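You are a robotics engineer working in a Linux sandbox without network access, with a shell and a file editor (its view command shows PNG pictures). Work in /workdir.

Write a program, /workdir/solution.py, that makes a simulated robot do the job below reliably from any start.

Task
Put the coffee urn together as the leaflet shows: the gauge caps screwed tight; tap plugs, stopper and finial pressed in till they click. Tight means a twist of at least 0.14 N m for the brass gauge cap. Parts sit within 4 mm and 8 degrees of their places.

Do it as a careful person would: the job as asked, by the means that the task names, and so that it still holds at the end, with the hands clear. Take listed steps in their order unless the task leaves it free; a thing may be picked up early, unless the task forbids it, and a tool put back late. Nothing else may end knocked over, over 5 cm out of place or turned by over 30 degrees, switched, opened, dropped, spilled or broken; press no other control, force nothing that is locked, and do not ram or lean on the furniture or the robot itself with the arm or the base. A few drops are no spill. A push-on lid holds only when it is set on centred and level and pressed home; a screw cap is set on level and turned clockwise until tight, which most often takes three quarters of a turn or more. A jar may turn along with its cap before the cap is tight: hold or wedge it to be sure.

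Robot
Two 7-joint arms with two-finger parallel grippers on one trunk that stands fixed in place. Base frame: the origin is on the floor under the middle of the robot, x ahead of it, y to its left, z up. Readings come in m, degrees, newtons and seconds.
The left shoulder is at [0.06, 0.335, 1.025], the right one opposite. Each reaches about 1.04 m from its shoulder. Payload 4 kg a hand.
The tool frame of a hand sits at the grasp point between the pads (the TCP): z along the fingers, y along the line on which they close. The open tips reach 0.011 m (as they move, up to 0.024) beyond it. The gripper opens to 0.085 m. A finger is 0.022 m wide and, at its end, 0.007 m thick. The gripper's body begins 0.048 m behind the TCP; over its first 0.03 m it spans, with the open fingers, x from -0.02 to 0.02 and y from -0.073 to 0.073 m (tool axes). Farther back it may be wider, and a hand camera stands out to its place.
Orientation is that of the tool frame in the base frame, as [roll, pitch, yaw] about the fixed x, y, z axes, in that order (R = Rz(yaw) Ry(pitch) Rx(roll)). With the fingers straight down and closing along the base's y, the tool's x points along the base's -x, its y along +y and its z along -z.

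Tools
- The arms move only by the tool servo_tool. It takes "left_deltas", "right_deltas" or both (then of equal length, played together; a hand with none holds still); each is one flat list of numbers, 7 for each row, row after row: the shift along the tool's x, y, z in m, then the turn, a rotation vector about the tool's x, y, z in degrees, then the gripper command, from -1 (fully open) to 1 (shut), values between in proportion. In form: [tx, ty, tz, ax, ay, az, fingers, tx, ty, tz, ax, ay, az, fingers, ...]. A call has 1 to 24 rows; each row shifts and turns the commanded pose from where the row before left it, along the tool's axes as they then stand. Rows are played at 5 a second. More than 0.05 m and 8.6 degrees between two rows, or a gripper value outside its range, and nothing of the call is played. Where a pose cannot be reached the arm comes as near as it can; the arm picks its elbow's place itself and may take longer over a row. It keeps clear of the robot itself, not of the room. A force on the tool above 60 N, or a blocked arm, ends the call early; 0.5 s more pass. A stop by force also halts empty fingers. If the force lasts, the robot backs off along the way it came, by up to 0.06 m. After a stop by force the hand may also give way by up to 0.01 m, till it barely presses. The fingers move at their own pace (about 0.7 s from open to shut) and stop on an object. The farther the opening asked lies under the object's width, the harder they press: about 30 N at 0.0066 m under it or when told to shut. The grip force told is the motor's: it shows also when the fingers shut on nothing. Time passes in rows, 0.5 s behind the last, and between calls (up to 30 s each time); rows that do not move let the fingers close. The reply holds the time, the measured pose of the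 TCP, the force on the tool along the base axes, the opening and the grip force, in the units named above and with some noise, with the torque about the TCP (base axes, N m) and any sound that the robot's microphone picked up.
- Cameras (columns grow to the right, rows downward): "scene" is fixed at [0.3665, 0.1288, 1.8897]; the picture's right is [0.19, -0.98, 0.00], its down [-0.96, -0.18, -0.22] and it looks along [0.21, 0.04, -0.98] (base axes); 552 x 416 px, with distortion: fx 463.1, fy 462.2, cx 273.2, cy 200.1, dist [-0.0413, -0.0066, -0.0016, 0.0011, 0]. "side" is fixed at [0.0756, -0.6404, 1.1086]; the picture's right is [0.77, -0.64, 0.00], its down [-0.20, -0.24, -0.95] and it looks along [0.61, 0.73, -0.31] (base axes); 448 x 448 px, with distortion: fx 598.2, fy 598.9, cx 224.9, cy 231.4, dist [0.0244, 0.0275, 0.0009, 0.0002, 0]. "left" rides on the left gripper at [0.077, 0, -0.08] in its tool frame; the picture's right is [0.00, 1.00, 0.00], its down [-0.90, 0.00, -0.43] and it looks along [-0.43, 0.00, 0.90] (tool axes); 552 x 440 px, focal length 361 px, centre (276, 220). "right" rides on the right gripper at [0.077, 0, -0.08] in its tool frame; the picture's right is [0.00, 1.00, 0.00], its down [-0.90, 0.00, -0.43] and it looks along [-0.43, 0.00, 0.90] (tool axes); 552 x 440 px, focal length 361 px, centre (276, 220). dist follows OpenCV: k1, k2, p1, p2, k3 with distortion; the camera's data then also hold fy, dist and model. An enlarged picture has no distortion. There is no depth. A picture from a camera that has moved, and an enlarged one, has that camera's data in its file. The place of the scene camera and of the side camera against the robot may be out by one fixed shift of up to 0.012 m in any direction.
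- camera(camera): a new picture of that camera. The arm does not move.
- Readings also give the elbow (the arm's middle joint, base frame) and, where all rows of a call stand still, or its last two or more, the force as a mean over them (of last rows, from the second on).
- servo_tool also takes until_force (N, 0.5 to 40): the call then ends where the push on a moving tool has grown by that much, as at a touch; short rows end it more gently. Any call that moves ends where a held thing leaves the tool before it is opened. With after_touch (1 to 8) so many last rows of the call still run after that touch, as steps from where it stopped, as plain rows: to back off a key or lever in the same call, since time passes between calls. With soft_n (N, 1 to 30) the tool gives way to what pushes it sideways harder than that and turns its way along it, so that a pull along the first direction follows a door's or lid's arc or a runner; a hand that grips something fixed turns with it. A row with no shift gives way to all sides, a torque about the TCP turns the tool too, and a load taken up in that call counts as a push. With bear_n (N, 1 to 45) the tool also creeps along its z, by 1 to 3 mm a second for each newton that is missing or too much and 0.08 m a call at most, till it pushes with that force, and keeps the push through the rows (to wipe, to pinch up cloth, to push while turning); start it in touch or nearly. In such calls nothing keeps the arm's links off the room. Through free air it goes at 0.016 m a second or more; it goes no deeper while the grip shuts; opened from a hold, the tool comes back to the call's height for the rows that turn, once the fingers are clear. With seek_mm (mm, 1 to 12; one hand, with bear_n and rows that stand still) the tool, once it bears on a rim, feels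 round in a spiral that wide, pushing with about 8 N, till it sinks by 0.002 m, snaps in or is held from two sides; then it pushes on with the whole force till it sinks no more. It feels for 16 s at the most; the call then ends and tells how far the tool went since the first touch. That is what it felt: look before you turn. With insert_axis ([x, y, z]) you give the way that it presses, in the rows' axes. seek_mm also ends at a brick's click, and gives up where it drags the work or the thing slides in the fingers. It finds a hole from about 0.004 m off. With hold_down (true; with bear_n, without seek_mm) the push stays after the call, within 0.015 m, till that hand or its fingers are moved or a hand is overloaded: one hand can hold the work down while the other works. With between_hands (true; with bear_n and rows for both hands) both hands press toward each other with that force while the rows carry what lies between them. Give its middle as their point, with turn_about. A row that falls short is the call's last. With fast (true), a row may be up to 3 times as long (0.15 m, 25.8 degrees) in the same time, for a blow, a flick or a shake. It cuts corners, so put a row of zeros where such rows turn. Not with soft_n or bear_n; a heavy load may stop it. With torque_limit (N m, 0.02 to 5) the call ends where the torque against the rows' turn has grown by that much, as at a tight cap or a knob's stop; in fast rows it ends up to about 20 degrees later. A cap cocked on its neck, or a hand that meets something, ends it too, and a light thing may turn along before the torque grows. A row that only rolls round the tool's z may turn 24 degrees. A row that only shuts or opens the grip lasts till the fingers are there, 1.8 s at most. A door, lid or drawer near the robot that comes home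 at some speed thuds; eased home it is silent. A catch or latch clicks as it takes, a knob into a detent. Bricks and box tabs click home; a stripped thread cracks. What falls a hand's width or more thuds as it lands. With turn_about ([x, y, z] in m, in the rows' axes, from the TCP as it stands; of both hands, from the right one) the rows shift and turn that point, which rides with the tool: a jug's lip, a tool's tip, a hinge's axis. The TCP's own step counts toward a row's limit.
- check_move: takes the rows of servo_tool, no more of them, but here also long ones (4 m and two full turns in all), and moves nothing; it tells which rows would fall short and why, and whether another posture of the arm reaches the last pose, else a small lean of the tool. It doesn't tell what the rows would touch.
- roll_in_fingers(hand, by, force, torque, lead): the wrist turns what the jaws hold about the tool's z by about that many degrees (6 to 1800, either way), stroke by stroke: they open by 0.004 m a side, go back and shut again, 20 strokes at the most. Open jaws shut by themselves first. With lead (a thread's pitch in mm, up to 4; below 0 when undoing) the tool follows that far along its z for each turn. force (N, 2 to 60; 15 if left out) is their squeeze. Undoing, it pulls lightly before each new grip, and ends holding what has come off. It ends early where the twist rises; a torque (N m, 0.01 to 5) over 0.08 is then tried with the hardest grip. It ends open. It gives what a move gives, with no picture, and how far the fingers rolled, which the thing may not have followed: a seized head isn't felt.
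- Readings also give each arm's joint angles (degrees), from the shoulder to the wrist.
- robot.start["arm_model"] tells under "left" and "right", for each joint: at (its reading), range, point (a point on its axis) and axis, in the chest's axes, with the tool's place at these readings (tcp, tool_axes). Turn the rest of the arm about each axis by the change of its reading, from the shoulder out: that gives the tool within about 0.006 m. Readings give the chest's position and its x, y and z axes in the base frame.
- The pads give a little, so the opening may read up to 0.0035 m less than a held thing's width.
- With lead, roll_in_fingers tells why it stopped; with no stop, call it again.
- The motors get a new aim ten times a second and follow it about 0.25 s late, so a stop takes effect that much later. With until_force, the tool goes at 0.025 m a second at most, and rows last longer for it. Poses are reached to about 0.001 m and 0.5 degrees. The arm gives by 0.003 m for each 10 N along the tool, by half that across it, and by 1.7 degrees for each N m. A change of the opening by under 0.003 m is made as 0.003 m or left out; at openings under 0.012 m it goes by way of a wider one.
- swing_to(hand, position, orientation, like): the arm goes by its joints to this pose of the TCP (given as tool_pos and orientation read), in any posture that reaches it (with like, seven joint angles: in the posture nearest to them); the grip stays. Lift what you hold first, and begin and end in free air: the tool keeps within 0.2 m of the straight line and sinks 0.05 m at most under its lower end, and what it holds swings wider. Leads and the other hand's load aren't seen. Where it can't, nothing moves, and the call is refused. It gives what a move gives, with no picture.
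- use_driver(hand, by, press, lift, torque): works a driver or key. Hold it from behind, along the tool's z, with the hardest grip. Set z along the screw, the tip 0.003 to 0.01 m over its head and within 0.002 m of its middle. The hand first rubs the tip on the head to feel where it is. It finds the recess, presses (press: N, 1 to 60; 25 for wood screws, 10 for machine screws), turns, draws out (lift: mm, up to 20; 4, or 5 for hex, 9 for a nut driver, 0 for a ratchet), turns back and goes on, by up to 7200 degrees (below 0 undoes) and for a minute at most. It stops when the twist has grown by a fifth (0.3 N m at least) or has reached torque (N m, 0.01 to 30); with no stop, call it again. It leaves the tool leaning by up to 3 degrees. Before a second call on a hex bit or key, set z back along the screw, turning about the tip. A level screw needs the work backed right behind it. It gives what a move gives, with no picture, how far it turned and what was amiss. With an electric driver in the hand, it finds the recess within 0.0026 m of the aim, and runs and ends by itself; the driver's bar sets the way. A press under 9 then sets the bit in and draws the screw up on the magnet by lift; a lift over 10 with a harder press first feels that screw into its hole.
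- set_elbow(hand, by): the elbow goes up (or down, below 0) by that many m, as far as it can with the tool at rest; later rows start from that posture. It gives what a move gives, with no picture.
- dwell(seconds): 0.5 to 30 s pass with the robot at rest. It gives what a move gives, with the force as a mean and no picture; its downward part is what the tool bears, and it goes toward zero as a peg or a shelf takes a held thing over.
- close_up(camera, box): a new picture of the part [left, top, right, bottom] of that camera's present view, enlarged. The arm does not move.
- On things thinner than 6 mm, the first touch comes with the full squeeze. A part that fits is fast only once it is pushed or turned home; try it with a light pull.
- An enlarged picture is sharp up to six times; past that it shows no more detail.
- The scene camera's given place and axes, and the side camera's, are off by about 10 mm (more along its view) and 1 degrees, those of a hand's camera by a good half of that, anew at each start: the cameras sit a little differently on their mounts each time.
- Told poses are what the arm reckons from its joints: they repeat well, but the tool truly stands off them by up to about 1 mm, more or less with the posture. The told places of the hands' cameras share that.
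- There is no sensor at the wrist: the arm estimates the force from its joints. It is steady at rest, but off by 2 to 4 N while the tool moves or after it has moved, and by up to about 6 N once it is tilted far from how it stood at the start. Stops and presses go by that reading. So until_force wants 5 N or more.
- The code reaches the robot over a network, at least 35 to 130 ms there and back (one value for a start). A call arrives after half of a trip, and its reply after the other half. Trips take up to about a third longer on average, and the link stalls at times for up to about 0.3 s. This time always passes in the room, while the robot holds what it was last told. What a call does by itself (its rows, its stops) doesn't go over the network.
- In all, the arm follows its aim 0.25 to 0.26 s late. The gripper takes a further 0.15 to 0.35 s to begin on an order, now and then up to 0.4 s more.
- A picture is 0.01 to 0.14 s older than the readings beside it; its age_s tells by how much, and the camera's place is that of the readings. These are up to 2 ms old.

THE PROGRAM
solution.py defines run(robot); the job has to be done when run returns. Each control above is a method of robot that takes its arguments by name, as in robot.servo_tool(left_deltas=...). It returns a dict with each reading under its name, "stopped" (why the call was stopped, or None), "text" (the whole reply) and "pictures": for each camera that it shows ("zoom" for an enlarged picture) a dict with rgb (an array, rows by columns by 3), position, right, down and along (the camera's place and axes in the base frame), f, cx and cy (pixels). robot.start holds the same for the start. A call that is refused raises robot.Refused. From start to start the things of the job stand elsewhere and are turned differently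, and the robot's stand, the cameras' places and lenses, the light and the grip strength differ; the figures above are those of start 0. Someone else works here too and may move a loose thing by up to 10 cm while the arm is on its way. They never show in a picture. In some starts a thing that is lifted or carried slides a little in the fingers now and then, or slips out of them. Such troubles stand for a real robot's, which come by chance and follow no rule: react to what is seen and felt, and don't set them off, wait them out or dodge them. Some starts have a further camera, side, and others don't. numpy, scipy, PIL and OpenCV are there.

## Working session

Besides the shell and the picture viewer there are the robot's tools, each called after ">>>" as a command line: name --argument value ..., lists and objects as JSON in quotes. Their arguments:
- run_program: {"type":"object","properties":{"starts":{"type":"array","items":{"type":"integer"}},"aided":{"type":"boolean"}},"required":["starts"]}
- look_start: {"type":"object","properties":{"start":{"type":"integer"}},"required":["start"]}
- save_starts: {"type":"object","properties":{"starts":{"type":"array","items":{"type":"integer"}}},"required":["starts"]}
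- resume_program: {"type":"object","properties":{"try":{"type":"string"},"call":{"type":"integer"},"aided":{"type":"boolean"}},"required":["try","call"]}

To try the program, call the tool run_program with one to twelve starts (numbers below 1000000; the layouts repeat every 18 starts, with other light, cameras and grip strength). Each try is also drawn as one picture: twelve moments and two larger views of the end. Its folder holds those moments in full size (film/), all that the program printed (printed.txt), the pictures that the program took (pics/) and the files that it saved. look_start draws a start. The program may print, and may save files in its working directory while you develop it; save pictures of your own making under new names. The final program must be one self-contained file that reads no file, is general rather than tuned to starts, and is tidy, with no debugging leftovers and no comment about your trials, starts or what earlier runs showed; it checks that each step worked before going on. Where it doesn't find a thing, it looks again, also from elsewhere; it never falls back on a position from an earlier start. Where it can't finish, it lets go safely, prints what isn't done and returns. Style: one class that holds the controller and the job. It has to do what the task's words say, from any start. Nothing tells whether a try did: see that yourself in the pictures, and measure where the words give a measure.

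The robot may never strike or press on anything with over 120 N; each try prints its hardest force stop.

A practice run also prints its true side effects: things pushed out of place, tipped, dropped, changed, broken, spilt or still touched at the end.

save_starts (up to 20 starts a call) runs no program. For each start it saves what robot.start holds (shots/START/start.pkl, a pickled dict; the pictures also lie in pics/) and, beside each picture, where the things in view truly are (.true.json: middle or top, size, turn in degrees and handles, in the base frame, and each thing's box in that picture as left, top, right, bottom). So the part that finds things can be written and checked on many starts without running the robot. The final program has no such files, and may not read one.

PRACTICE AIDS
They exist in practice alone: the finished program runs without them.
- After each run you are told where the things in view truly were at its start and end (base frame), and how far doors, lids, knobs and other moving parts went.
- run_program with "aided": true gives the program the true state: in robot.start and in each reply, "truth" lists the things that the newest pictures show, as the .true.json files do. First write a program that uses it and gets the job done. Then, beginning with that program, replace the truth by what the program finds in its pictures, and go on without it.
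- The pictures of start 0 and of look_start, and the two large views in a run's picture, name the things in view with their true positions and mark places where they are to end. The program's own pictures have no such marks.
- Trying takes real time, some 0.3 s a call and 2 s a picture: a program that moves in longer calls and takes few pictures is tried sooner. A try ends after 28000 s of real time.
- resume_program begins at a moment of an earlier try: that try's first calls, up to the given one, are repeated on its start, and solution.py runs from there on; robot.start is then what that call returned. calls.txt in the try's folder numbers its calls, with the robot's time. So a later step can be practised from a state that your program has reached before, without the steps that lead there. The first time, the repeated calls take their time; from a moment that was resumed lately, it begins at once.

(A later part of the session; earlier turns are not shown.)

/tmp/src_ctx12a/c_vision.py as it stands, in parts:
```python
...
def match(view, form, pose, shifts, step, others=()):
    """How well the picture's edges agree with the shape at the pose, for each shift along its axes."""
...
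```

>>> run_program --starts '[162,164,165,166,167,168,169,170]'

```text
start 162: the program ran to its end; ended at 911 s after 519 calls; force stops 0; side effects: none; picture: runs/066_start162/film.png
truly, at the start (base frame, m): inner coffee pot middle [0.769, 0.288, 0.78], turned -90.0 degrees; brass filter basket middle [0.785, 0.478, 0.75], turned -98.0 degrees; water spreader middle [0.597, 0.505, 0.733], turned -81.0 degrees; domed urn lid middle [0.835, -0.137, 0.765], turned -102.0 degrees; urn drip tray middle [0.545, 0.327, 0.73], turned -81.0 degrees; black drip grid middle [0.65, 0.311, 0.734], turned -90.0 degrees; gauge glass middle [0.648, -0.075, 0.777], turned -95.0 degrees; orange gauge seal middle [0.552, -0.048, 0.724], turned -111.0 degrees; gauge glass middle [0.645, -0.122, 0.777], turned -95.0 degrees; orange gauge seal middle [0.546, -0.117, 0.724], turned -94.0 degrees; brass finial middle [0.718, -0.119, 0.738], turned -112.0 degrees; brass gauge cap middle [0.536, -0.157, 0.734], turned -94.0 degrees; blue tap plug middle [0.641, -0.172, 0.748], turned -95.0 degrees; brass gauge cap middle [0.52, -0.212, 0.734], turned -87.0 degrees; red tap plug middle [0.636, -0.228, 0.748], turned -95.0 degrees; black filler stopper middle [0.549, -0.276, 0.734], turned -121.0 degrees
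truly, at the end (base frame, m): inner coffee pot middle [0.716, 0.11, 0.87], turned -106.0 degrees; brass filter basket middle [0.716, 0.11, 0.915], turned -128.0 degrees; water spreader middle [0.717, 0.11, 0.936], turned -115.0 degrees; domed urn lid middle [0.718, 0.109, 0.955], turned -87.0 degrees; urn drip tray middle [0.566, 0.11, 0.734], turned -90.0 degrees; black drip grid middle [0.566, 0.11, 0.742], turned -90.0 degrees; gauge glass middle [0.623, 0.149, 0.875], turned -75.0 degrees; orange gauge seal middle [0.623, 0.15, 0.919], turned -90.0 degrees; gauge glass middle [0.623, 0.07, 0.875], turned -90.0 degrees; orange gauge seal middle [0.623, 0.069, 0.919], turned -105.0 degrees; brass finial middle [0.718, 0.109, 1.009], turned -99.0 degrees; brass gauge cap middle [0.623, 0.15, 0.92], turned -63.0 degrees; blue tap plug middle [0.567, 0.15, 0.831], turned -90.0 degrees; brass gauge cap middle [0.623, 0.07, 0.92], turned -71.0 degrees; red tap plug middle [0.567, 0.07, 0.831], turned -90.0 degrees; black filler stopper middle [0.717, 0.011, 0.908], turned -91.0 degrees
The coffee urn is put together.
spent {'servo_tool': (285, 208), 'swing_to': (13, 13), 'check_move': (66, 15), 'camera': (127, 60), 'close_up': (24, 16), 'roll_in_fingers': (4, 110)} 640 cpu 91

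start 164: the program ran to its end; ended at 973 s after 581 calls; force stops 0; side effects: none; picture: runs/066_start164/film.png
truly, at the start (base frame, m): inner coffee pot middle [0.77, 0.292, 0.78], turned -79.0 degrees; brass filter basket middle [0.727, 0.445, 0.75], turned -88.0 degrees; water spreader middle [0.555, 0.441, 0.733], turned -91.0 degrees; domed urn lid middle [0.877, -0.219, 0.765], turned -84.0 degrees; urn drip tray middle [0.544, 0.302, 0.73], turned -88.0 degrees; black drip grid middle [0.646, 0.277, 0.734], turned -91.0 degrees; gauge glass middle [0.637, -0.046, 0.777], turned -85.0 degrees; orange gauge seal middle [0.564, -0.053, 0.724], turned -100.0 degrees; gauge glass middle [0.641, -0.093, 0.777], turned -85.0 degrees; orange gauge seal middle [0.504, -0.082, 0.724], turned -85.0 degrees; brass finial middle [0.714, -0.047, 0.738], turned -71.0 degrees; brass gauge cap middle [0.534, -0.146, 0.734], turned -122.0 degrees; blue tap plug middle [0.645, -0.143, 0.748], turned -85.0 degrees; brass gauge cap middle [0.518, -0.198, 0.734], turned -104.0 degrees; red tap plug middle [0.65, -0.198, 0.748], turned -85.0 degrees; black filler stopper middle [0.572, -0.202, 0.734], turned -105.0 degrees
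truly, at the end (base frame, m): inner coffee pot middle [0.717, 0.109, 0.87], turned -95.0 degrees; brass filter basket middle [0.717, 0.11, 0.915], turned -117.0 degrees; water spreader middle [0.717, 0.11, 0.936], turned -121.0 degrees; domed urn lid middle [0.718, 0.111, 0.955], turned -70.0 degrees; urn drip tray middle [0.566, 0.109, 0.734], turned -90.0 degrees; black drip grid middle [0.567, 0.109, 0.742], turned -91.0 degrees; gauge glass middle [0.623, 0.071, 0.875], turned -75.0 degrees; orange gauge seal middle [0.623, 0.15, 0.919], turned -121.0 degrees; gauge glass middle [0.623, 0.15, 0.875], turned -62.0 degrees; orange gauge seal middle [0.623, 0.07, 0.919], turned -73.0 degrees; brass finial middle [0.718, 0.111, 1.009], turned -73.0 degrees; brass gauge cap middle [0.623, 0.15, 0.92], turned -90.0 degrees; blue tap plug middle [0.567, 0.15, 0.831], turned -90.0 degrees; brass gauge cap middle [0.623, 0.07, 0.92], turned -59.0 degrees; red tap plug middle [0.567, 0.07, 0.831], turned -91.0 degrees; black filler stopper middle [0.717, 0.011, 0.908], turned -15.0 degrees
Trying again: the seal got stuck on the end of the glass.
Trying again: the seal has to be taken anew.
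The coffee urn is put together.
spent {'servo_tool': (318, 235), 'swing_to': (13, 16), 'check_move': (75, 17), 'camera': (138, 61), 'close_up': (32, 18), 'roll_in_fingers': (4, 98), 'dwell': (1, 1)} 681 cpu 105

start 165: the program ran to its end; ended at 1135 s after 796 calls; force stops 0; side effects: none; picture: runs/066_start165/film.png
truly, at the start (base frame, m): inner coffee pot middle [0.767, 0.283, 0.78], turned -97.0 degrees; brass filter basket middle [0.746, 0.465, 0.75], turned -83.0 degrees; water spreader middle [0.554, 0.45, 0.733], turned -66.0 degrees; domed urn lid middle [0.847, -0.133, 0.765], turned -87.0 degrees; urn drip tray middle [0.553, 0.281, 0.73], turned -93.0 degrees; black drip grid middle [0.645, 0.3, 0.734], turned -90.0 degrees; gauge glass middle [0.651, -0.047, 0.777], turned -89.0 degrees; orange gauge seal middle [0.56, -0.052, 0.724], turned -119.0 degrees; gauge glass middle [0.652, -0.094, 0.777], turned -89.0 degrees; orange gauge seal middle [0.519, -0.081, 0.724], turned -83.0 degrees; brass finial middle [0.712, -0.086, 0.738], turned -114.0 degrees; brass gauge cap middle [0.533, -0.16, 0.734], turned -80.0 degrees; blue tap plug middle [0.652, -0.144, 0.748], turned -89.0 degrees; brass gauge cap middle [0.653, -0.276, 0.734], turned -96.0 degrees; red tap plug middle [0.653, -0.2, 0.748], turned -89.0 degrees; black filler stopper middle [0.524, -0.211, 0.734], turned -90.0 degrees
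truly, at the end (base frame, m): inner coffee pot middle [0.801, 0.318, 0.78], turned -96.0 degrees; brass filter basket middle [0.746, 0.465, 0.75], turned -83.0 degrees; water spreader middle [0.554, 0.45, 0.733], turned -66.0 degrees; domed urn lid middle [0.847, -0.133, 0.765], turned -87.0 degrees; urn drip tray middle [0.566, 0.109, 0.734], turned -90.0 degrees; black drip grid middle [0.567, 0.109, 0.742], turned -90.0 degrees; gauge glass middle [0.623, 0.15, 0.875], turned -75.0 degrees; orange gauge seal middle [0.56, -0.052, 0.724], turned -119.0 degrees; gauge glass middle [0.623, 0.07, 0.875], turned -77.0 degrees; orange gauge seal middle [0.519, -0.081, 0.724], turned -83.0 degrees; brass finial middle [0.712, -0.086, 0.738], turned -114.0 degrees; brass gauge cap middle [0.533, -0.16, 0.734], turned -80.0 degrees; blue tap plug middle [0.567, 0.15, 0.831], turned -90.0 degrees; brass gauge cap middle [0.653, -0.276, 0.734], turned -96.0 degrees; red tap plug middle [0.567, 0.07, 0.831], turned -88.0 degrees; black filler stopper middle [0.524, -0.211, 0.734], turned -90.0 degrees
Trying again: the fingers did not get round the glass.
Trying again: the fingers did not get round the glass.
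Trying again: the fingers did not get round the glass.
Trying again: the fingers did not get round the glass.
Trying again: the glass is not where it was.
Trying again: the fingers did not get round the glass.
Trying again: the fingers did not get round the glass.
Trying again: the fingers did not get round the glass.
Trying again: the fingers did not get round the glass.
Trying again: the fingers did not get round the glass.
Stopped: the fingers did not get round the glass. Not done: glass, seal, seal, cap, cap, stopper, pot, basket, spreader, lid, finial.
spent {'servo_tool': (317, 197), 'swing_to': (22, 27), 'check_move': (121, 32), 'camera': (160, 69), 'close_up': (176, 93)} 847 cpu 292

start 166: the program ran to its end; ended at 882 s after 524 calls; force stops 0; side effects: none; picture: runs/066_start166/film.png
truly, at the start (base frame, m): inner coffee pot middle [0.764, 0.279, 0.78], turned -90.0 degrees; brass filter basket middle [0.765, 0.427, 0.75], turned -98.0 degrees; water spreader middle [0.563, 0.498, 0.733], turned -76.0 degrees; domed urn lid middle [0.85, -0.247, 0.765], turned -62.0 degrees; urn drip tray middle [0.543, 0.313, 0.73], turned -82.0 degrees; black drip grid middle [0.647, 0.304, 0.734], turned -94.0 degrees; gauge glass middle [0.606, -0.133, 0.777], turned -89.0 degrees; orange gauge seal middle [0.512, -0.062, 0.724], turned -86.0 degrees; gauge glass middle [0.607, -0.18, 0.777], turned -89.0 degrees; orange gauge seal middle [0.548, -0.124, 0.724], turned -64.0 degrees; brass finial middle [0.593, -0.077, 0.738], turned -74.0 degrees; brass gauge cap middle [0.665, -0.201, 0.734], turned -108.0 degrees; blue tap plug middle [0.608, -0.23, 0.748], turned -89.0 degrees; brass gauge cap middle [0.536, -0.234, 0.734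], turned -99.0 degrees; red tap plug middle [0.608, -0.286, 0.748], turned -89.0 degrees; black filler stopper middle [0.519, -0.287, 0.734], turned -91.0 degrees
truly, at the end (base frame, m): inner coffee pot middle [0.717, 0.11, 0.87], turned -106.0 degrees; brass filter basket middle [0.717, 0.11, 0.915], turned -126.0 degrees; water spreader middle [0.717, 0.11, 0.936], turned -107.0 degrees; domed urn lid middle [0.718, 0.11, 0.955], turned -47.0 degrees; urn drip tray middle [0.566, 0.109, 0.734], turned -90.0 degrees; black drip grid middle [0.566, 0.11, 0.742], turned -90.0 degrees; gauge glass middle [0.623, 0.07, 0.875], turned -75.0 degrees; orange gauge seal middle [0.623, 0.15, 0.919], turned -88.0 degrees; gauge glass middle [0.623, 0.15, 0.875], turned -60.0 degrees; orange gauge seal middle [0.623, 0.07, 0.919], turned -49.0 degrees; brass finial middle [0.718, 0.11, 1.009], turned -105.0 degrees; brass gauge cap middle [0.623, 0.15, 0.92], turned -78.0 degrees; blue tap plug middle [0.567, 0.15, 0.831], turned -89.0 degrees; brass gauge cap middle [0.623, 0.07, 0.92], turned -84.0 degrees; red tap plug middle [0.567, 0.07, 0.831], turned -90.0 degrees; black filler stopper middle [0.717, 0.011, 0.908], turned 29.0 degrees
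Trying again: the lid is not where it was.
The coffee urn is put together.
spent {'servo_tool': (291, 204), 'swing_to': (13, 14), 'check_move': (67, 14), 'camera': (128, 57), 'close_up': (21, 13), 'roll_in_fingers': (4, 102)} 625 cpu 90

start 167: the program ran to its end; ended at 950 s after 581 calls; force stops 0; side effects: none; picture: runs/066_start167/film.png
truly, at the start (base frame, m): inner coffee pot middle [0.769, 0.302, 0.78], turned -85.0 degrees; brass filter basket middle [0.716, 0.489, 0.75], turned -117.0 degrees; water spreader middle [0.564, 0.444, 0.733], turned -74.0 degrees; domed urn lid middle [0.869, -0.16, 0.765], turned -66.0 degrees; urn drip tray middle [0.541, 0.278, 0.73], turned -93.0 degrees; black drip grid middle [0.649, 0.281, 0.734], turned -86.0 degrees; gauge glass middle [0.64, -0.14, 0.777], turned -99.0 degrees; orange gauge seal middle [0.563, -0.053, 0.724], turned -104.0 degrees; gauge glass middle [0.632, -0.186, 0.777], turned -99.0 degrees; orange gauge seal middle [0.541, -0.136, 0.724], turned -74.0 degrees; brass finial middle [0.736, -0.083, 0.738], turned -107.0 degrees; brass gauge cap middle [0.645, -0.064, 0.734], turned -58.0 degrees; blue tap plug middle [0.624, -0.235, 0.748], turned -99.0 degrees; brass gauge cap middle [0.545, -0.201, 0.734], turned -94.0 degrees; red tap plug middle [0.615, -0.291, 0.748], turned -99.0 degrees; black filler stopper middle [0.556, -0.317, 0.734], turned -105.0 degrees
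truly, at the end (base frame, m): inner coffee pot middle [0.717, 0.111, 0.87], turned -101.0 degrees; brass filter basket middle [0.717, 0.109, 0.915], turned -147.0 degrees; water spreader middle [0.717, 0.109, 0.936], turned -90.0 degrees; domed urn lid middle [0.717, 0.111, 0.955], turned -50.0 degrees; urn drip tray middle [0.566, 0.11, 0.734], turned -90.0 degrees; black drip grid middle [0.566, 0.111, 0.742], turned -90.0 degrees; gauge glass middle [0.623, 0.149, 0.875], turned -76.0 degrees; orange gauge seal middle [0.623, 0.149, 0.919], turned -109.0 degrees; gauge glass middle [0.622, 0.069, 0.875], turned -90.0 degrees; orange gauge seal middle [0.622, 0.07, 0.919], turned -105.0 degrees; brass finial middle [0.717, 0.111, 1.009], turned -93.0 degrees; brass gauge cap middle [0.623, 0.07, 0.92], turned -58.0 degrees; blue tap plug middle [0.567, 0.15, 0.831], turned -90.0 degrees; brass gauge cap middle [0.623, 0.15, 0.92], turned -62.0 degrees; red tap plug middle [0.567, 0.07, 0.831], turned -91.0 degrees; black filler stopper middle [0.717, 0.011, 0.908], turned -66.0 degrees
Trying again: the seal got stuck on the end of the glass.
Trying again: the seal has to be taken anew.
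Trying again: the left hand did not get where it should: stopped in row 6 (left hand): the held thing left the tool; the commanded pose is now the measured one.
Trying again: the spreader has slipped out of the fingers.
The coffee urn is put together.
spent {'servo_tool': (320, 238), 'swing_to': (13, 14), 'check_move': (76, 16), 'camera': (140, 62), 'close_up': (28, 17), 'roll_in_fingers': (4, 96)} 675 cpu 102

start 168: the program ran to its end; ended at 924 s after 529 calls; force stops 0; side effects: none; picture: runs/066_start168/film.png
truly, at the start (base frame, m): inner coffee pot middle [0.763, 0.29, 0.78], turned -84.0 degrees; brass filter basket middle [0.767, 0.482, 0.75], turned -89.0 degrees; water spreader middle [0.569, 0.508, 0.733], turned -118.0 degrees; domed urn lid middle [0.859, -0.139, 0.765], turned -94.0 degrees; urn drip tray middle [0.542, 0.329, 0.73], turned -91.0 degrees; black drip grid middle [0.642, 0.287, 0.734], turned -86.0 degrees; gauge glass middle [0.621, -0.125, 0.777], turned -84.0 degrees; orange gauge seal middle [0.552, -0.045, 0.724], turned -95.0 degrees; gauge glass middle [0.625, -0.172, 0.777], turned -84.0 degrees; orange gauge seal middle [0.516, -0.041, 0.724], turned -92.0 degrees; brass finial middle [0.619, -0.045, 0.738], turned -61.0 degrees; brass gauge cap middle [0.509, -0.095, 0.734], turned -92.0 degrees; blue tap plug middle [0.63, -0.222, 0.748], turned -84.0 degrees; brass gauge cap middle [0.561, -0.214, 0.734], turned -92.0 degrees; red tap plug middle [0.636, -0.278, 0.748], turned -84.0 degrees; black filler stopper middle [0.565, -0.311, 0.734], turned -89.0 degrees
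truly, at the end (base frame, m): inner coffee pot middle [0.716, 0.11, 0.87], turned -100.0 degrees; brass filter basket middle [0.717, 0.11, 0.915], turned -119.0 degrees; water spreader middle [0.718, 0.11, 0.936], turned -149.0 degrees; domed urn lid middle [0.717, 0.109, 0.955], turned -75.0 degrees; urn drip tray middle [0.566, 0.11, 0.734], turned -90.0 degrees; black drip grid middle [0.566, 0.11, 0.742], turned -90.0 degrees; gauge glass middle [0.623, 0.15, 0.875], turned -60.0 degrees; orange gauge seal middle [0.623, 0.15, 0.919], turned -91.0 degrees; gauge glass middle [0.623, 0.07, 0.875], turned -75.0 degrees; orange gauge seal middle [0.623, 0.069, 0.919], turned -105.0 degrees; brass finial middle [0.717, 0.109, 1.009], turned -62.0 degrees; brass gauge cap middle [0.623, 0.07, 0.92], turned -92.0 degrees; blue tap plug middle [0.567, 0.15, 0.831], turned -91.0 degrees; brass gauge cap middle [0.623, 0.15, 0.92], turned -61.0 degrees; red tap plug middle [0.567, 0.07, 0.831], turned -90.0 degrees; black filler stopper middle [0.717, 0.011, 0.908], turned 15.0 degrees
Trying again: the tray is not where it was.
The coffee urn is put together.
spent {'swing_to': (13, 14), 'servo_tool': (294, 225), 'check_move': (69, 14), 'camera': (130, 55), 'close_up': (19, 14), 'roll_in_fingers': (4, 96)} 656 cpu 101

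start 169: the program ran to its end; ended at 932 s after 533 calls; force stops 0; side effects: none; picture: runs/066_start169/film.png
truly, at the start (base frame, m): inner coffee pot middle [0.769, 0.314, 0.78], turned -92.0 degrees; brass filter basket middle [0.717, 0.501, 0.75], turned -75.0 degrees; water spreader middle [0.555, 0.46, 0.733], turned -81.0 degrees; domed urn lid middle [0.848, -0.194, 0.765], turned -63.0 degrees; urn drip tray middle [0.554, 0.287, 0.73], turned -96.0 degrees; black drip grid middle [0.649, 0.285, 0.734], turned -90.0 degrees; gauge glass middle [0.609, -0.112, 0.777], turned -78.0 degrees; orange gauge seal middle [0.528, -0.037, 0.724], turned -118.0 degrees; gauge glass middle [0.619, -0.158, 0.777], turned -78.0 degrees; orange gauge seal middle [0.575, -0.05, 0.724], turned -90.0 degrees; brass finial middle [0.75, -0.043, 0.738], turned -70.0 degrees; brass gauge cap middle [0.538, -0.138, 0.734], turned -89.0 degrees; blue tap plug middle [0.63, -0.207, 0.748], turned -78.0 degrees; brass gauge cap middle [0.545, -0.183, 0.734], turned -82.0 degrees; red tap plug middle [0.642, -0.261, 0.748], turned -78.0 degrees; black filler stopper middle [0.531, -0.257, 0.734], turned -73.0 degrees
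truly, at the end (base frame, m): inner coffee pot middle [0.717, 0.11, 0.87], turned -107.0 degrees; brass filter basket middle [0.717, 0.11, 0.915], turned -105.0 degrees; water spreader middle [0.717, 0.11, 0.936], turned -123.0 degrees; domed urn lid middle [0.717, 0.11, 0.955], turned -44.0 degrees; urn drip tray middle [0.566, 0.109, 0.734], turned -90.0 degrees; black drip grid middle [0.567, 0.108, 0.742], turned -90.0 degrees; gauge glass middle [0.623, 0.07, 0.875], turned -75.0 degrees; orange gauge seal middle [0.623, 0.15, 0.919], turned -115.0 degrees; gauge glass middle [0.623, 0.15, 0.875], turned -46.0 degrees; orange gauge seal middle [0.623, 0.07, 0.919], turned -60.0 degrees; brass finial middle [0.717, 0.11, 1.009], turned -84.0 degrees; brass gauge cap middle [0.623, 0.15, 0.92], turned -119.0 degrees; blue tap plug middle [0.567, 0.15, 0.831], turned -90.0 degrees; brass gauge cap middle [0.623, 0.07, 0.92], turned -67.0 degrees; red tap plug middle [0.567, 0.07, 0.831], turned -88.0 degrees; black filler stopper middle [0.717, 0.011, 0.908], turned 31.0 degrees
Trying again: the left hand did not get where it should: stopped in row 8 (left hand): the held thing left the tool; the commanded pose is now the measured one.
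Trying again: the spreader has slipped out of the fingers.
The coffee urn is put together.
spent {'servo_tool': (294, 237), 'swing_to': (13, 16), 'check_move': (70, 17), 'camera': (132, 58), 'close_up': (20, 13), 'roll_in_fingers': (4, 96)} 667 cpu 97

start 170: the program ran to its end; ended at 977 s after 555 calls; force stops 0; side effects: none; picture: runs/066_start170/film.png
truly, at the start (base frame, m): inner coffee pot middle [0.823, 0.293, 0.78], turned -86.0 degrees; brass filter basket middle [0.755, 0.476, 0.75], turned -88.0 degrees; water spreader middle [0.562, 0.452, 0.733], turned -114.0 degrees; domed urn lid middle [0.835, -0.16, 0.765], turned -78.0 degrees; urn drip tray middle [0.546, 0.305, 0.73], turned -85.0 degrees; black drip grid middle [0.693, 0.281, 0.734], turned -101.0 degrees; gauge glass middle [0.626, -0.119, 0.777], turned -87.0 degrees; orange gauge seal middle [0.51, -0.063, 0.724], turned -103.0 degrees; gauge glass middle [0.629, -0.166, 0.777], turned -87.0 degrees; orange gauge seal middle [0.596, -0.05, 0.724], turned -78.0 degrees; brass finial middle [0.726, -0.046, 0.738], turned -88.0 degrees; brass gauge cap middle [0.673, -0.045, 0.734], turned -116.0 degrees; blue tap plug middle [0.631, -0.216, 0.748], turned -87.0 degrees; brass gauge cap middle [0.534, -0.138, 0.734], turned -62.0 degrees; red tap plug middle [0.635, -0.272, 0.748], turned -87.0 degrees; black filler stopper middle [0.519, -0.238, 0.734], turned -110.0 degrees
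truly, at the end (base frame, m): inner coffee pot middle [0.718, 0.11, 0.87], turned -102.0 degrees; brass filter basket middle [0.716, 0.109, 0.915], turned -134.0 degrees; water spreader middle [0.717, 0.11, 0.936], turned -146.0 degrees; domed urn lid middle [0.717, 0.109, 0.955], turned -63.0 degrees; urn drip tray middle [0.566, 0.11, 0.734], turned -90.0 degrees; black drip grid middle [0.567, 0.111, 0.742], turned -90.0 degrees; gauge glass middle [0.623, 0.07, 0.875], turned -75.0 degrees; orange gauge seal middle [0.623, 0.15, 0.919], turned -112.0 degrees; gauge glass middle [0.624, 0.15, 0.875], turned -59.0 degrees; orange gauge seal middle [0.623, 0.07, 0.919], turned -74.0 degrees; brass finial middle [0.717, 0.109, 1.009], turned -88.0 degrees; brass gauge cap middle [0.623, 0.07, 0.92], turned -79.0 degrees; blue tap plug middle [0.567, 0.15, 0.831], turned -90.0 degrees; brass gauge cap middle [0.623, 0.15, 0.92], turned -50.0 degrees; red tap plug middle [0.567, 0.07, 0.831], turned -92.0 degrees; black filler stopper middle [0.717, 0.011, 0.908], turned -94.0 degrees
Trying again: the left hand did not get where it should: stopped in row 8 (left hand): the held thing left the tool; the commanded pose is now the measured one.
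Trying again: the tray has slipped out of the fingers.
The coffee urn is put together.
spent {'swing_to': (15, 16), 'servo_tool': (298, 223), 'check_move': (73, 15), 'camera': (136, 61), 'close_up': (27, 21), 'dwell': (2, 1), 'roll_in_fingers': (4, 115)} 721 cpu 129
```

```bash
cd /workdir; python3 tools/s.py 066_start165 | cut -c1-330 | head -14; grep -n -m1 -B32 -A45 "Trying" runs/066_start165/out.txt | cut -c1-190
```

```text
066_start165 B0.65
p34 tray l c11 T0 b0.65 g0.61 g0.62 g0.62 h-0.5 B0.64 S[-150.9 -0.8 4.2] 0.66
p40 grid l c13 T50 b0.73 g0.92 g0.90 B0.64 g0.88 B0.59 h16.5 g0.89 B0.56 h1.3
p47 blue plug r c4 T45 b0.67 g0.63 g0.47 B0.65 g0.54 B0.62 h4.9 *snap S[1.1 0 -1.0] 0.61 0.68
p54 red plug r c2 T45 b0.50 g0.58 g0.59 B0.70 g0.57 B0.63 h4.7 *snap S[0.2 0.5 -1.0] 0.69 0.67
p61 glass r c8 T35 b0.70 g0.53 g0.52 B0.67 g0.60 B0.67 h-0.0 S[1.8 -0.2 4.0] 0.59 0.23
p68 glass r c8 T35 b0.67 g0.57 g0.54 B0.63 g0.54 B0.64 h-0.8 S[2.1 -0.4 3.0] 0.53 0.13 !! Trying again: the glass does not sit as it should. S[-0.5 -0.3 -0.1] 0.57 0.35
p83 glass r c13 T35 b0.33 !! Trying again: the fingers did not get round the glass. S[-0.7 -0.6 -0.1] 0.52 0.32 <gone pot 0.00>
p97 glass r c13 T35 b0.37 !! Trying again: the fingers did not get round the glass. S[-0.7 0.1 -3.1] 0.54 0.32
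p110 glass r c16 T35 b0.27 !! Trying again: the fingers did not get round the glass. S[-0.5 0 1.9] 0.53 0.30
p130 glass l c20 T35 b0.25 !! Trying again: the fingers did not get round the glass. S[-0.5 -0.3 -2.0] 0.53 0.34
p151 glass l c20 T35 b0.35 !! Trying again: the fingers did not get round the glass. S[-0.7 0.2 -1.1] 0.48 0.25
p164 glass r c23 T45 b0.21 !! Trying again: the fingers did not get round the glass. S[-0.2 -0.6 -2.0] 0.53 0.30
p175 glass l c26 T35 <! lean 10.04 final True w 12 world 25.55> b0.33 !! Trying again: the fingers did not get round the glass. S[-0.3 -0.5 -1.0] 0.53 0.33
246-#204 t=308 r [571.6 -151.9 1095.8] e[-0.3 0.6 0.2][-0.2 0.1 -0.1] F[-0.4 1.0 -1.7] w=85.1 g=0.0 j=[42,13,20,91,9,50,-28] 
247-   pic 67 #205
248-   pick glass right 7.89 25 15.98 145.00
249-#207 t=311 r [644.4 -95.6 895.0] e[-0.5 -0.4 0.3][-0.1 -0.0 -0.0] F[-0.2 0.8 0.3] w=25.0 g=0.1 j=[30,34,8,102,1,9,-9] 
250-   pic 68 #208
251-   before [0.2 -0.2 0.0] 0.67 
252-#209 t=312 r [645.2 -95.2 879.4] e[0.2 0.3 -0.3][0.0 -0.1 0.0] F[-0.9 0.1 0.1] w=25.0 g=0.0 j=[30,36,8,103,1,7,-9] 
253-#210 t=315 r [645.3 -95.5 844.9] e[0.3 -0.0 0.2][0.0 -0.1 0.0] F[-0.9 0.7 0.0] w=25.0 g=0.1 j=[29,39,8,104,1,2,-9] 
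254-#211 t=316 r [645.3 -95.5 844.9]  F[-0.8 0.6 0.1] w=11.5 g=40.8 j=[29,39,8,104,1,2,-9] 
255-#212 t=318 r [644.9 -95.5 894.7] e[-0.1 -0.0 -0.0][-0.0 0.3 -0.0] F[-0.6 -0.1 -0.7] w=11.5 g=40.8 j=[29,34,8,102,1,10,-9] 
256-   pic 69 #213
257-   grip 0.57 
258-   place 7.20 30.00
259-#215 t=322 r [616.9 65.8 1058.3] e[0.0 -0.5 0.1][-0.2 -0.2 -0.1] F[0.0 0.7 -1.2] w=11.5 g=40.6 j=[40,29,5,77,3,40,-8] 
260-   pic 70 #216
261-   grip 0.54 
262-   base urn [-0.5 0.0 0.4] 0.08 0.63
263-#217 t=324 r [616.9 67.1 1041.6] e[-0.1 0.6 -0.1][-0.0 -0.1 0.0] F[-0.7 0.8 -0.8] w=11.5 g=40.8 j=[40,30,5,78,2,38,-8] 
264-   pic 71 #218
265-   grip 0.54 
266-   base urn [0.0 -0.1 0.2] 0.07 0.64
267-#219 t=325 r [616.9 66.1 1040.3] e[-0.2 -0.3 0.5][-0.0 -0.0 0.1] F[-0.4 0.5 -0.3] w=11.5 g=40.6 j=[40,30,5,78,2,38,-8] 
268-#220 t=326 r [617.6 66.6 1027.5] e[0.5 0.2 -0.3][-0.0 -0.0 0.1] F[-1.4 -0.2 -0.1] w=11.5 g=40.7 j=[40,30,5,80,2,36,-8] 
269-#221 t=330 r [617.1 66.3 961.1] e[0.0 -0.1 0.3][-0.0 -0.0 0.1] F[-0.2 0.6 -0.6] w=11.5 g=41.1 j=[40,34,5,86,3,25,-9] 
270-#222 t=332 r [616.9 66.4 943.0] e[-0.2 -0.0 0.7][0.0 -0.1 0.1] F[-0.7 1.1 1.6] w=11.5 g=41.2 j=[40,35,5,88,3,22,-9] 
271-   height -0.84 
272-#223 t=333 r [616.6 66.2 942.3]  F[-0.9 0.8 -0.2] w=19.2 g=0.1 j=[40,35,5,88,3,22,-9] 
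273-#224 t=335 r [616.7 66.3 984.7] e[0.1 0.1 0.4][0.0 0.0 0.0] F[-1.4 -0.8 -1.7] w=19.5 g=0.1 j=[40,32,5,84,3,28,-9] 
274-   pic 72 #225
275-#226 t=337 r [521.8 11.5 1000.2] e[0.2 0.4 0.5][0.2 0.3 0.0] F[-1.6 1.7 -0.8] w=19.2 g=0.1 j=[44,18,7,104,6,23,-13] 
276-   pic 73 #227
277-   seated glass [2.1 -0.4 3.0] 0.53 0.13 
278:Trying again: the glass does not sit as it should.
279-#229 t=339 r [605.3 81.3 1073.2] e[0.6 -1.0 -0.4][0.2 0.2 -0.2] F[-0.3 -0.7 -0.8] w=85.1 g=0.1 j=[63,36,30,64,7,57,-45] 
280-   pic 74 #230
281-#231 t=341 r [494.7 81.9 1087.8] e[-0.6 0.2 -0.4][0.1 -0.1 0.2] F[-1.6 -0.4 -1.4] w=85.1 g=0.0 j=[78,27,33,78,15,57,-57] 
282-   pic 75 #232
283-   seated glass [-0.5 -0.3 -0.1] 0.57 0.35 
284-#234 t=344 r [570.3 -153.2 1097.3] e[-1.6 -0.7 1.7][-0.3 -0.2 -0.3] F[-0.8 0.7 -0.3] w=85.1 g=0.2 j=[51,13,31,91,6,50,-25] 
285-   pic 76 #235
286-   pic 77 #236
287-   pic 78 #237
288-   pic 79 #238
289-   lead glass [650.2 -46.4 776.5] () ()
290-   pic 80 #239
291-   lead glass [622.7 69.9 885.4] 0.29 
292-#241 t=352 r [592.0 123.2 1104.8] e[0.1 0.7 -0.8][-0.3 -0.1 -0.3] F[-1.7 -1.0 -1.1] w=85.1 g=0.1 j=[60,42,29,44,1,75,-43] 
293-   pic 81 #242
294-   pic 82 #243
295-   examined glass [621.3 64.1 884.5] 7.71 (0.27 0.49) True 
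296-   pick glass right 13.19 25 74.88 145.00
297-#245 t=359 r [612.2 33.7 1003.6] e[0.8 0.4 0.7][0.3 0.2 0.4] F[-1.0 0.3 -1.1] w=25.0 g=0.0 j=[19,38,-10,67,-17,57,57] 
298-   pic 83 #246
299-   before [1.6 -2.2 -0.0] 0.33 
300-#247 t=360 r [621.0 65.5 986.7] e[-1.0 0.6 -1.2][0.3 -0.1 -0.1] F[-1.6 1.2 -2.2] w=25.0 g=0.2 j=[22,41,-9,64,-16,56,54] 
301-#248 t=362 r [622.6 63.7 953.5] e[0.6 -1.2 0.6][-0.3 -0.2 -0.1] F[-0.7 1.1 0.1] w=25.0 g=0.0 j=[22,43,-9,67,-16,51,56] 
302-#249 t=364 r [622.7 63.5 954.1]  F[-0.7 0.3 1.0] w=0.0 g=32.7 j=[22,43,-9,67,-16,51,56] 
303-#250 t=366 r [622.7 64.4 952.8]  F[-0.9 0.8 -0.3] w=25.0 g=0.1 j=[22,43,-9,66,-16,52,56] 
304-#251 t=368 r [612.9 30.4 1003.8] e[-0.1 -0.7 0.9][-0.3 -0.2 -0.1] F[-2.0 1.3 0.1] w=25.0 g=0.1 j=[20,37,-8,68,-17,57,57] 
305-Trying again: the fingers did not get round the glass.
306-#253 t=371 r [604.8 82.2 1073.7] e[0.1 -0.1 0.1][0.4 -0.0 0.1] F[-0.4 0.4 -0.6] w=84.8 g=0.1 j=[66,37,35,64,2,56,-42] 
307-   pic 84 #254
308-#255 t=373 r [494.2 82.9 1089.3] e[-0.6 0.9 0.6][-0.0 -0.1 0.1] F[-0.3 0.0 -0.6] w=84.8 g=0.1 j=[83,28,41,78,9,56,-53] 
309-   pic 85 #256
310-   seated glass [-0.7 -0.6 -0.1] 0.52 0.32 
311-#258 t=375 r [592.0 121.8 1104.5] e[0.1 -0.7 -1.1][-0.0 0.1 -0.0] F[-0.4 0.0 -0.7] w=84.8 g=0.1 j=[62,42,33,44,-3,75,-41] 
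312-   pic 86 #259
313-   pic 87 #260
314-   gone pot 0.00
315-   pic 88 #261
316-   confirm pot [799.9 319.0 719.7] 0.54 0.52 () 
317-   pic 89 #262
318-   pic 90 #263
319-   pic 91 #264
320-   lead glass [650.2 -46.4 776.5] () ()
321-   pic 92 #265
322-   lead glass [622.7 69.9 885.4] 0.36 
323-   pic 93 #266
```

```bash
cd /workdir && python3 tools/pv.py 066_start165 72 73 74 75 80 82 c=3 s=0.95; for d in runs/05[5-9]_* runs/06*; do grep -h "seated glass" $d/out.txt; done | awk '{print $(NF-1), $NF}' | grep -E "^0\.[0-9]+ 0\.[0-9]+$" | awk '{print $2}' | sort -n | head -24 | tr '\n' ' '
```

```text
0.13 0.19 0.23 0.23 0.24 0.25 0.25 0.25 0.25 0.26 0.26 0.27 0.27 0.27 0.27 0.27 0.27 0.27 0.27 0.28 0.28 0.28 0.28 0.28 grep: runs/062_start155/out.txt: No such file or directory
```

View /workdir/v/a.png

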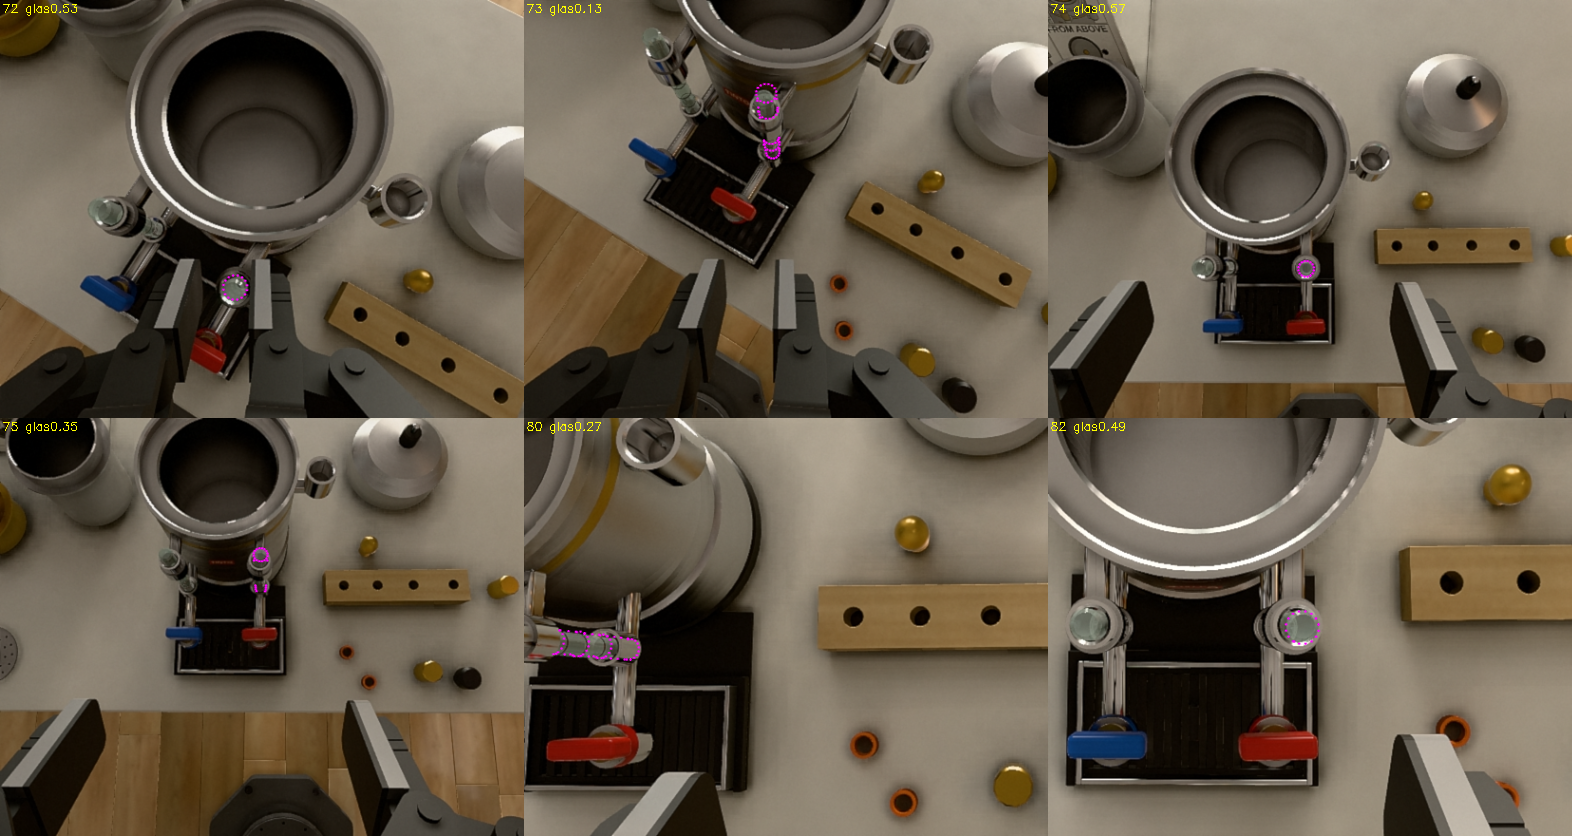

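```bash
cd /workdir && python3 - <<'EOF'
import glob,re,collections,numpy as np
r=collections.defaultdict(list)
for f in sorted(glob.glob('runs/0[456]*/out.txt')):
    if int(f[5:8])<47: continue
    for l in open(f):
        m=re.match(r'   seated ([a-z ]+) \[(.*?)\] (\S+) (0\.\d+)',l)
        if m: r[m[1]].append((float(m[3]),float(m[4]),f[5:17]))
for k,v in r.items():
    a=np.array([x[:2] for x in v]); o=np.argsort(a.mean(1))
    print(k,len(v),[(tuple(a[i]),v[i][2]) for i in o[:5]],'median',np.median(a,0))
EOF
```

```text
blue plug 65 [((np.float64(0.41), np.float64(0.37)), '049_start115'), ((np.float64(0.44), np.float64(0.47)), '047_start15/'), ((np.float64(0.42), np.float64(0.52)), '049_start113'), ((np.float64(0.4), np.float64(0.56)), '049_start112'), ((np.float64(0.45), np.float64(0.57)), '047_start0/o')] median [0.67 0.64]
red plug 62 [((np.float64(0.43), np.float64(0.42)), '047_start0/o'), ((np.float64(0.37), np.float64(0.52)), '049_start112'), ((np.float64(0.42), np.float64(0.48)), '049_start115'), ((np.float64(0.41), np.float64(0.56)), '049_start114'), ((np.float64(0.43), np.float64(0.56)), '049_start113')] median [0.68 0.66]
glass 145 [((np.float64(0.37), np.float64(0.22)), '047_start0/o'), ((np.float64(0.39), np.float64(0.26)), '051_start122'), ((np.float64(0.4), np.float64(0.26)), '047_start16/'), ((np.float64(0.53), np.float64(0.13)), '066_start165'), ((np.float64(0.41), np.float64(0.26)), '066_start170')] median [0.57 0.31]
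seal 130 [((np.float64(0.06), np.float64(0.04)), '065_start150'), ((np.float64(0.07), np.float64(0.03)), '064_start150'), ((np.float64(0.05), np.float64(0.05)), '060_start150'), ((np.float64(0.61), np.float64(0.56)), '056_start132'), ((np.float64(0.69), np.float64(0.64)), '055_start125')] median [0.78 0.78]
cap 125 [((np.float64(0.56), np.float64(0.63)), '050_start118'), ((np.float64(0.65), np.float64(0.64)), '058_start142'), ((np.float64(0.66), np.float64(0.64)), '048_start15/'), ((np.float64(0.68), np.float64(0.63)), '061_start160'), ((np.float64(0.71), np.float64(0.61)), '066_start169')] median [0.73 0.7 ]
stopper 58 [((np.float64(0.83), np.float64(0.27)), '048_start15/'), ((np.float64(0.58), np.float64(0.54)), '058_start138'), ((np.float64(0.6), np.float64(0.55)), '061_start160'), ((np.float64(0.58), np.float64(0.58)), '049_start112'), ((np.float64(0.59), np.float64(0.58)), '058_start141')] median [0.65 0.69]
pot 61 [((np.float64(0.65), np.float64(0.5)), '055_start128'), ((np.float64(0.61), np.float64(0.6)), '057_start129'), ((np.float64(0.61), np.float64(0.6)), '066_start166'), ((np.float64(0.64), np.float64(0.59)), '059_start147'), ((np.float64(0.63), np.float64(0.61)), '047_start15/')] median [0.65 0.64]
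basket 63 [((np.float64(0.69), np.float64(0.71)), '050_start118'), ((np.float64(0.68), np.float64(0.72)), '057_start129'), ((np.float64(0.71), np.float64(0.74)), '066_start166'), ((np.float64(0.74), np.float64(0.72)), '049_start114'), ((np.float64(0.74), np.float64(0.73)), '059_start143')] median [0.75 0.76]
spreader 66 [((np.float64(0.12), np.float64(0.02)), '055_start128'), ((np.float64(0.13), np.float64(0.03)), '055_start128'), ((np.float64(0.14), np.float64(0.04)), '055_start128'), ((np.float64(0.15), np.float64(0.04)), '055_start128'), ((np.float64(0.12), np.float64(0.09)), '055_start128')] median [0.5  0.71]
lid 60 [((np.float64(0.26), np.float64(0.4)), '059_start145'), ((np.float64(0.47), np.float64(0.54)), '056_start131'), ((np.float64(0.63), np.float64(0.61)), '060_start149'), ((np.float64(0.64), np.float64(0.61)), '059_start144'), ((np.float64(0.66), np.float64(0.61)), '058_start138')] median [0.68 0.67]
finial 59 [((np.float64(0.69), np.float64(0.45)), '048_start15/'), ((np.float64(0.65), np.float64(0.54)), '047_start16/'), ((np.float64(0.67), np.float64(0.58)), '047_start0/o'), ((np.float64(0.71), np.float64(0.54)), '050_start118'), ((np.float64(0.69), np.float64(0.61)), '047_start15/')] median [0.83 0.62]
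tray 1 [((np.float64(0.2), np.float64(0.12)), '066_start170')] median [0.2  0.12]
```

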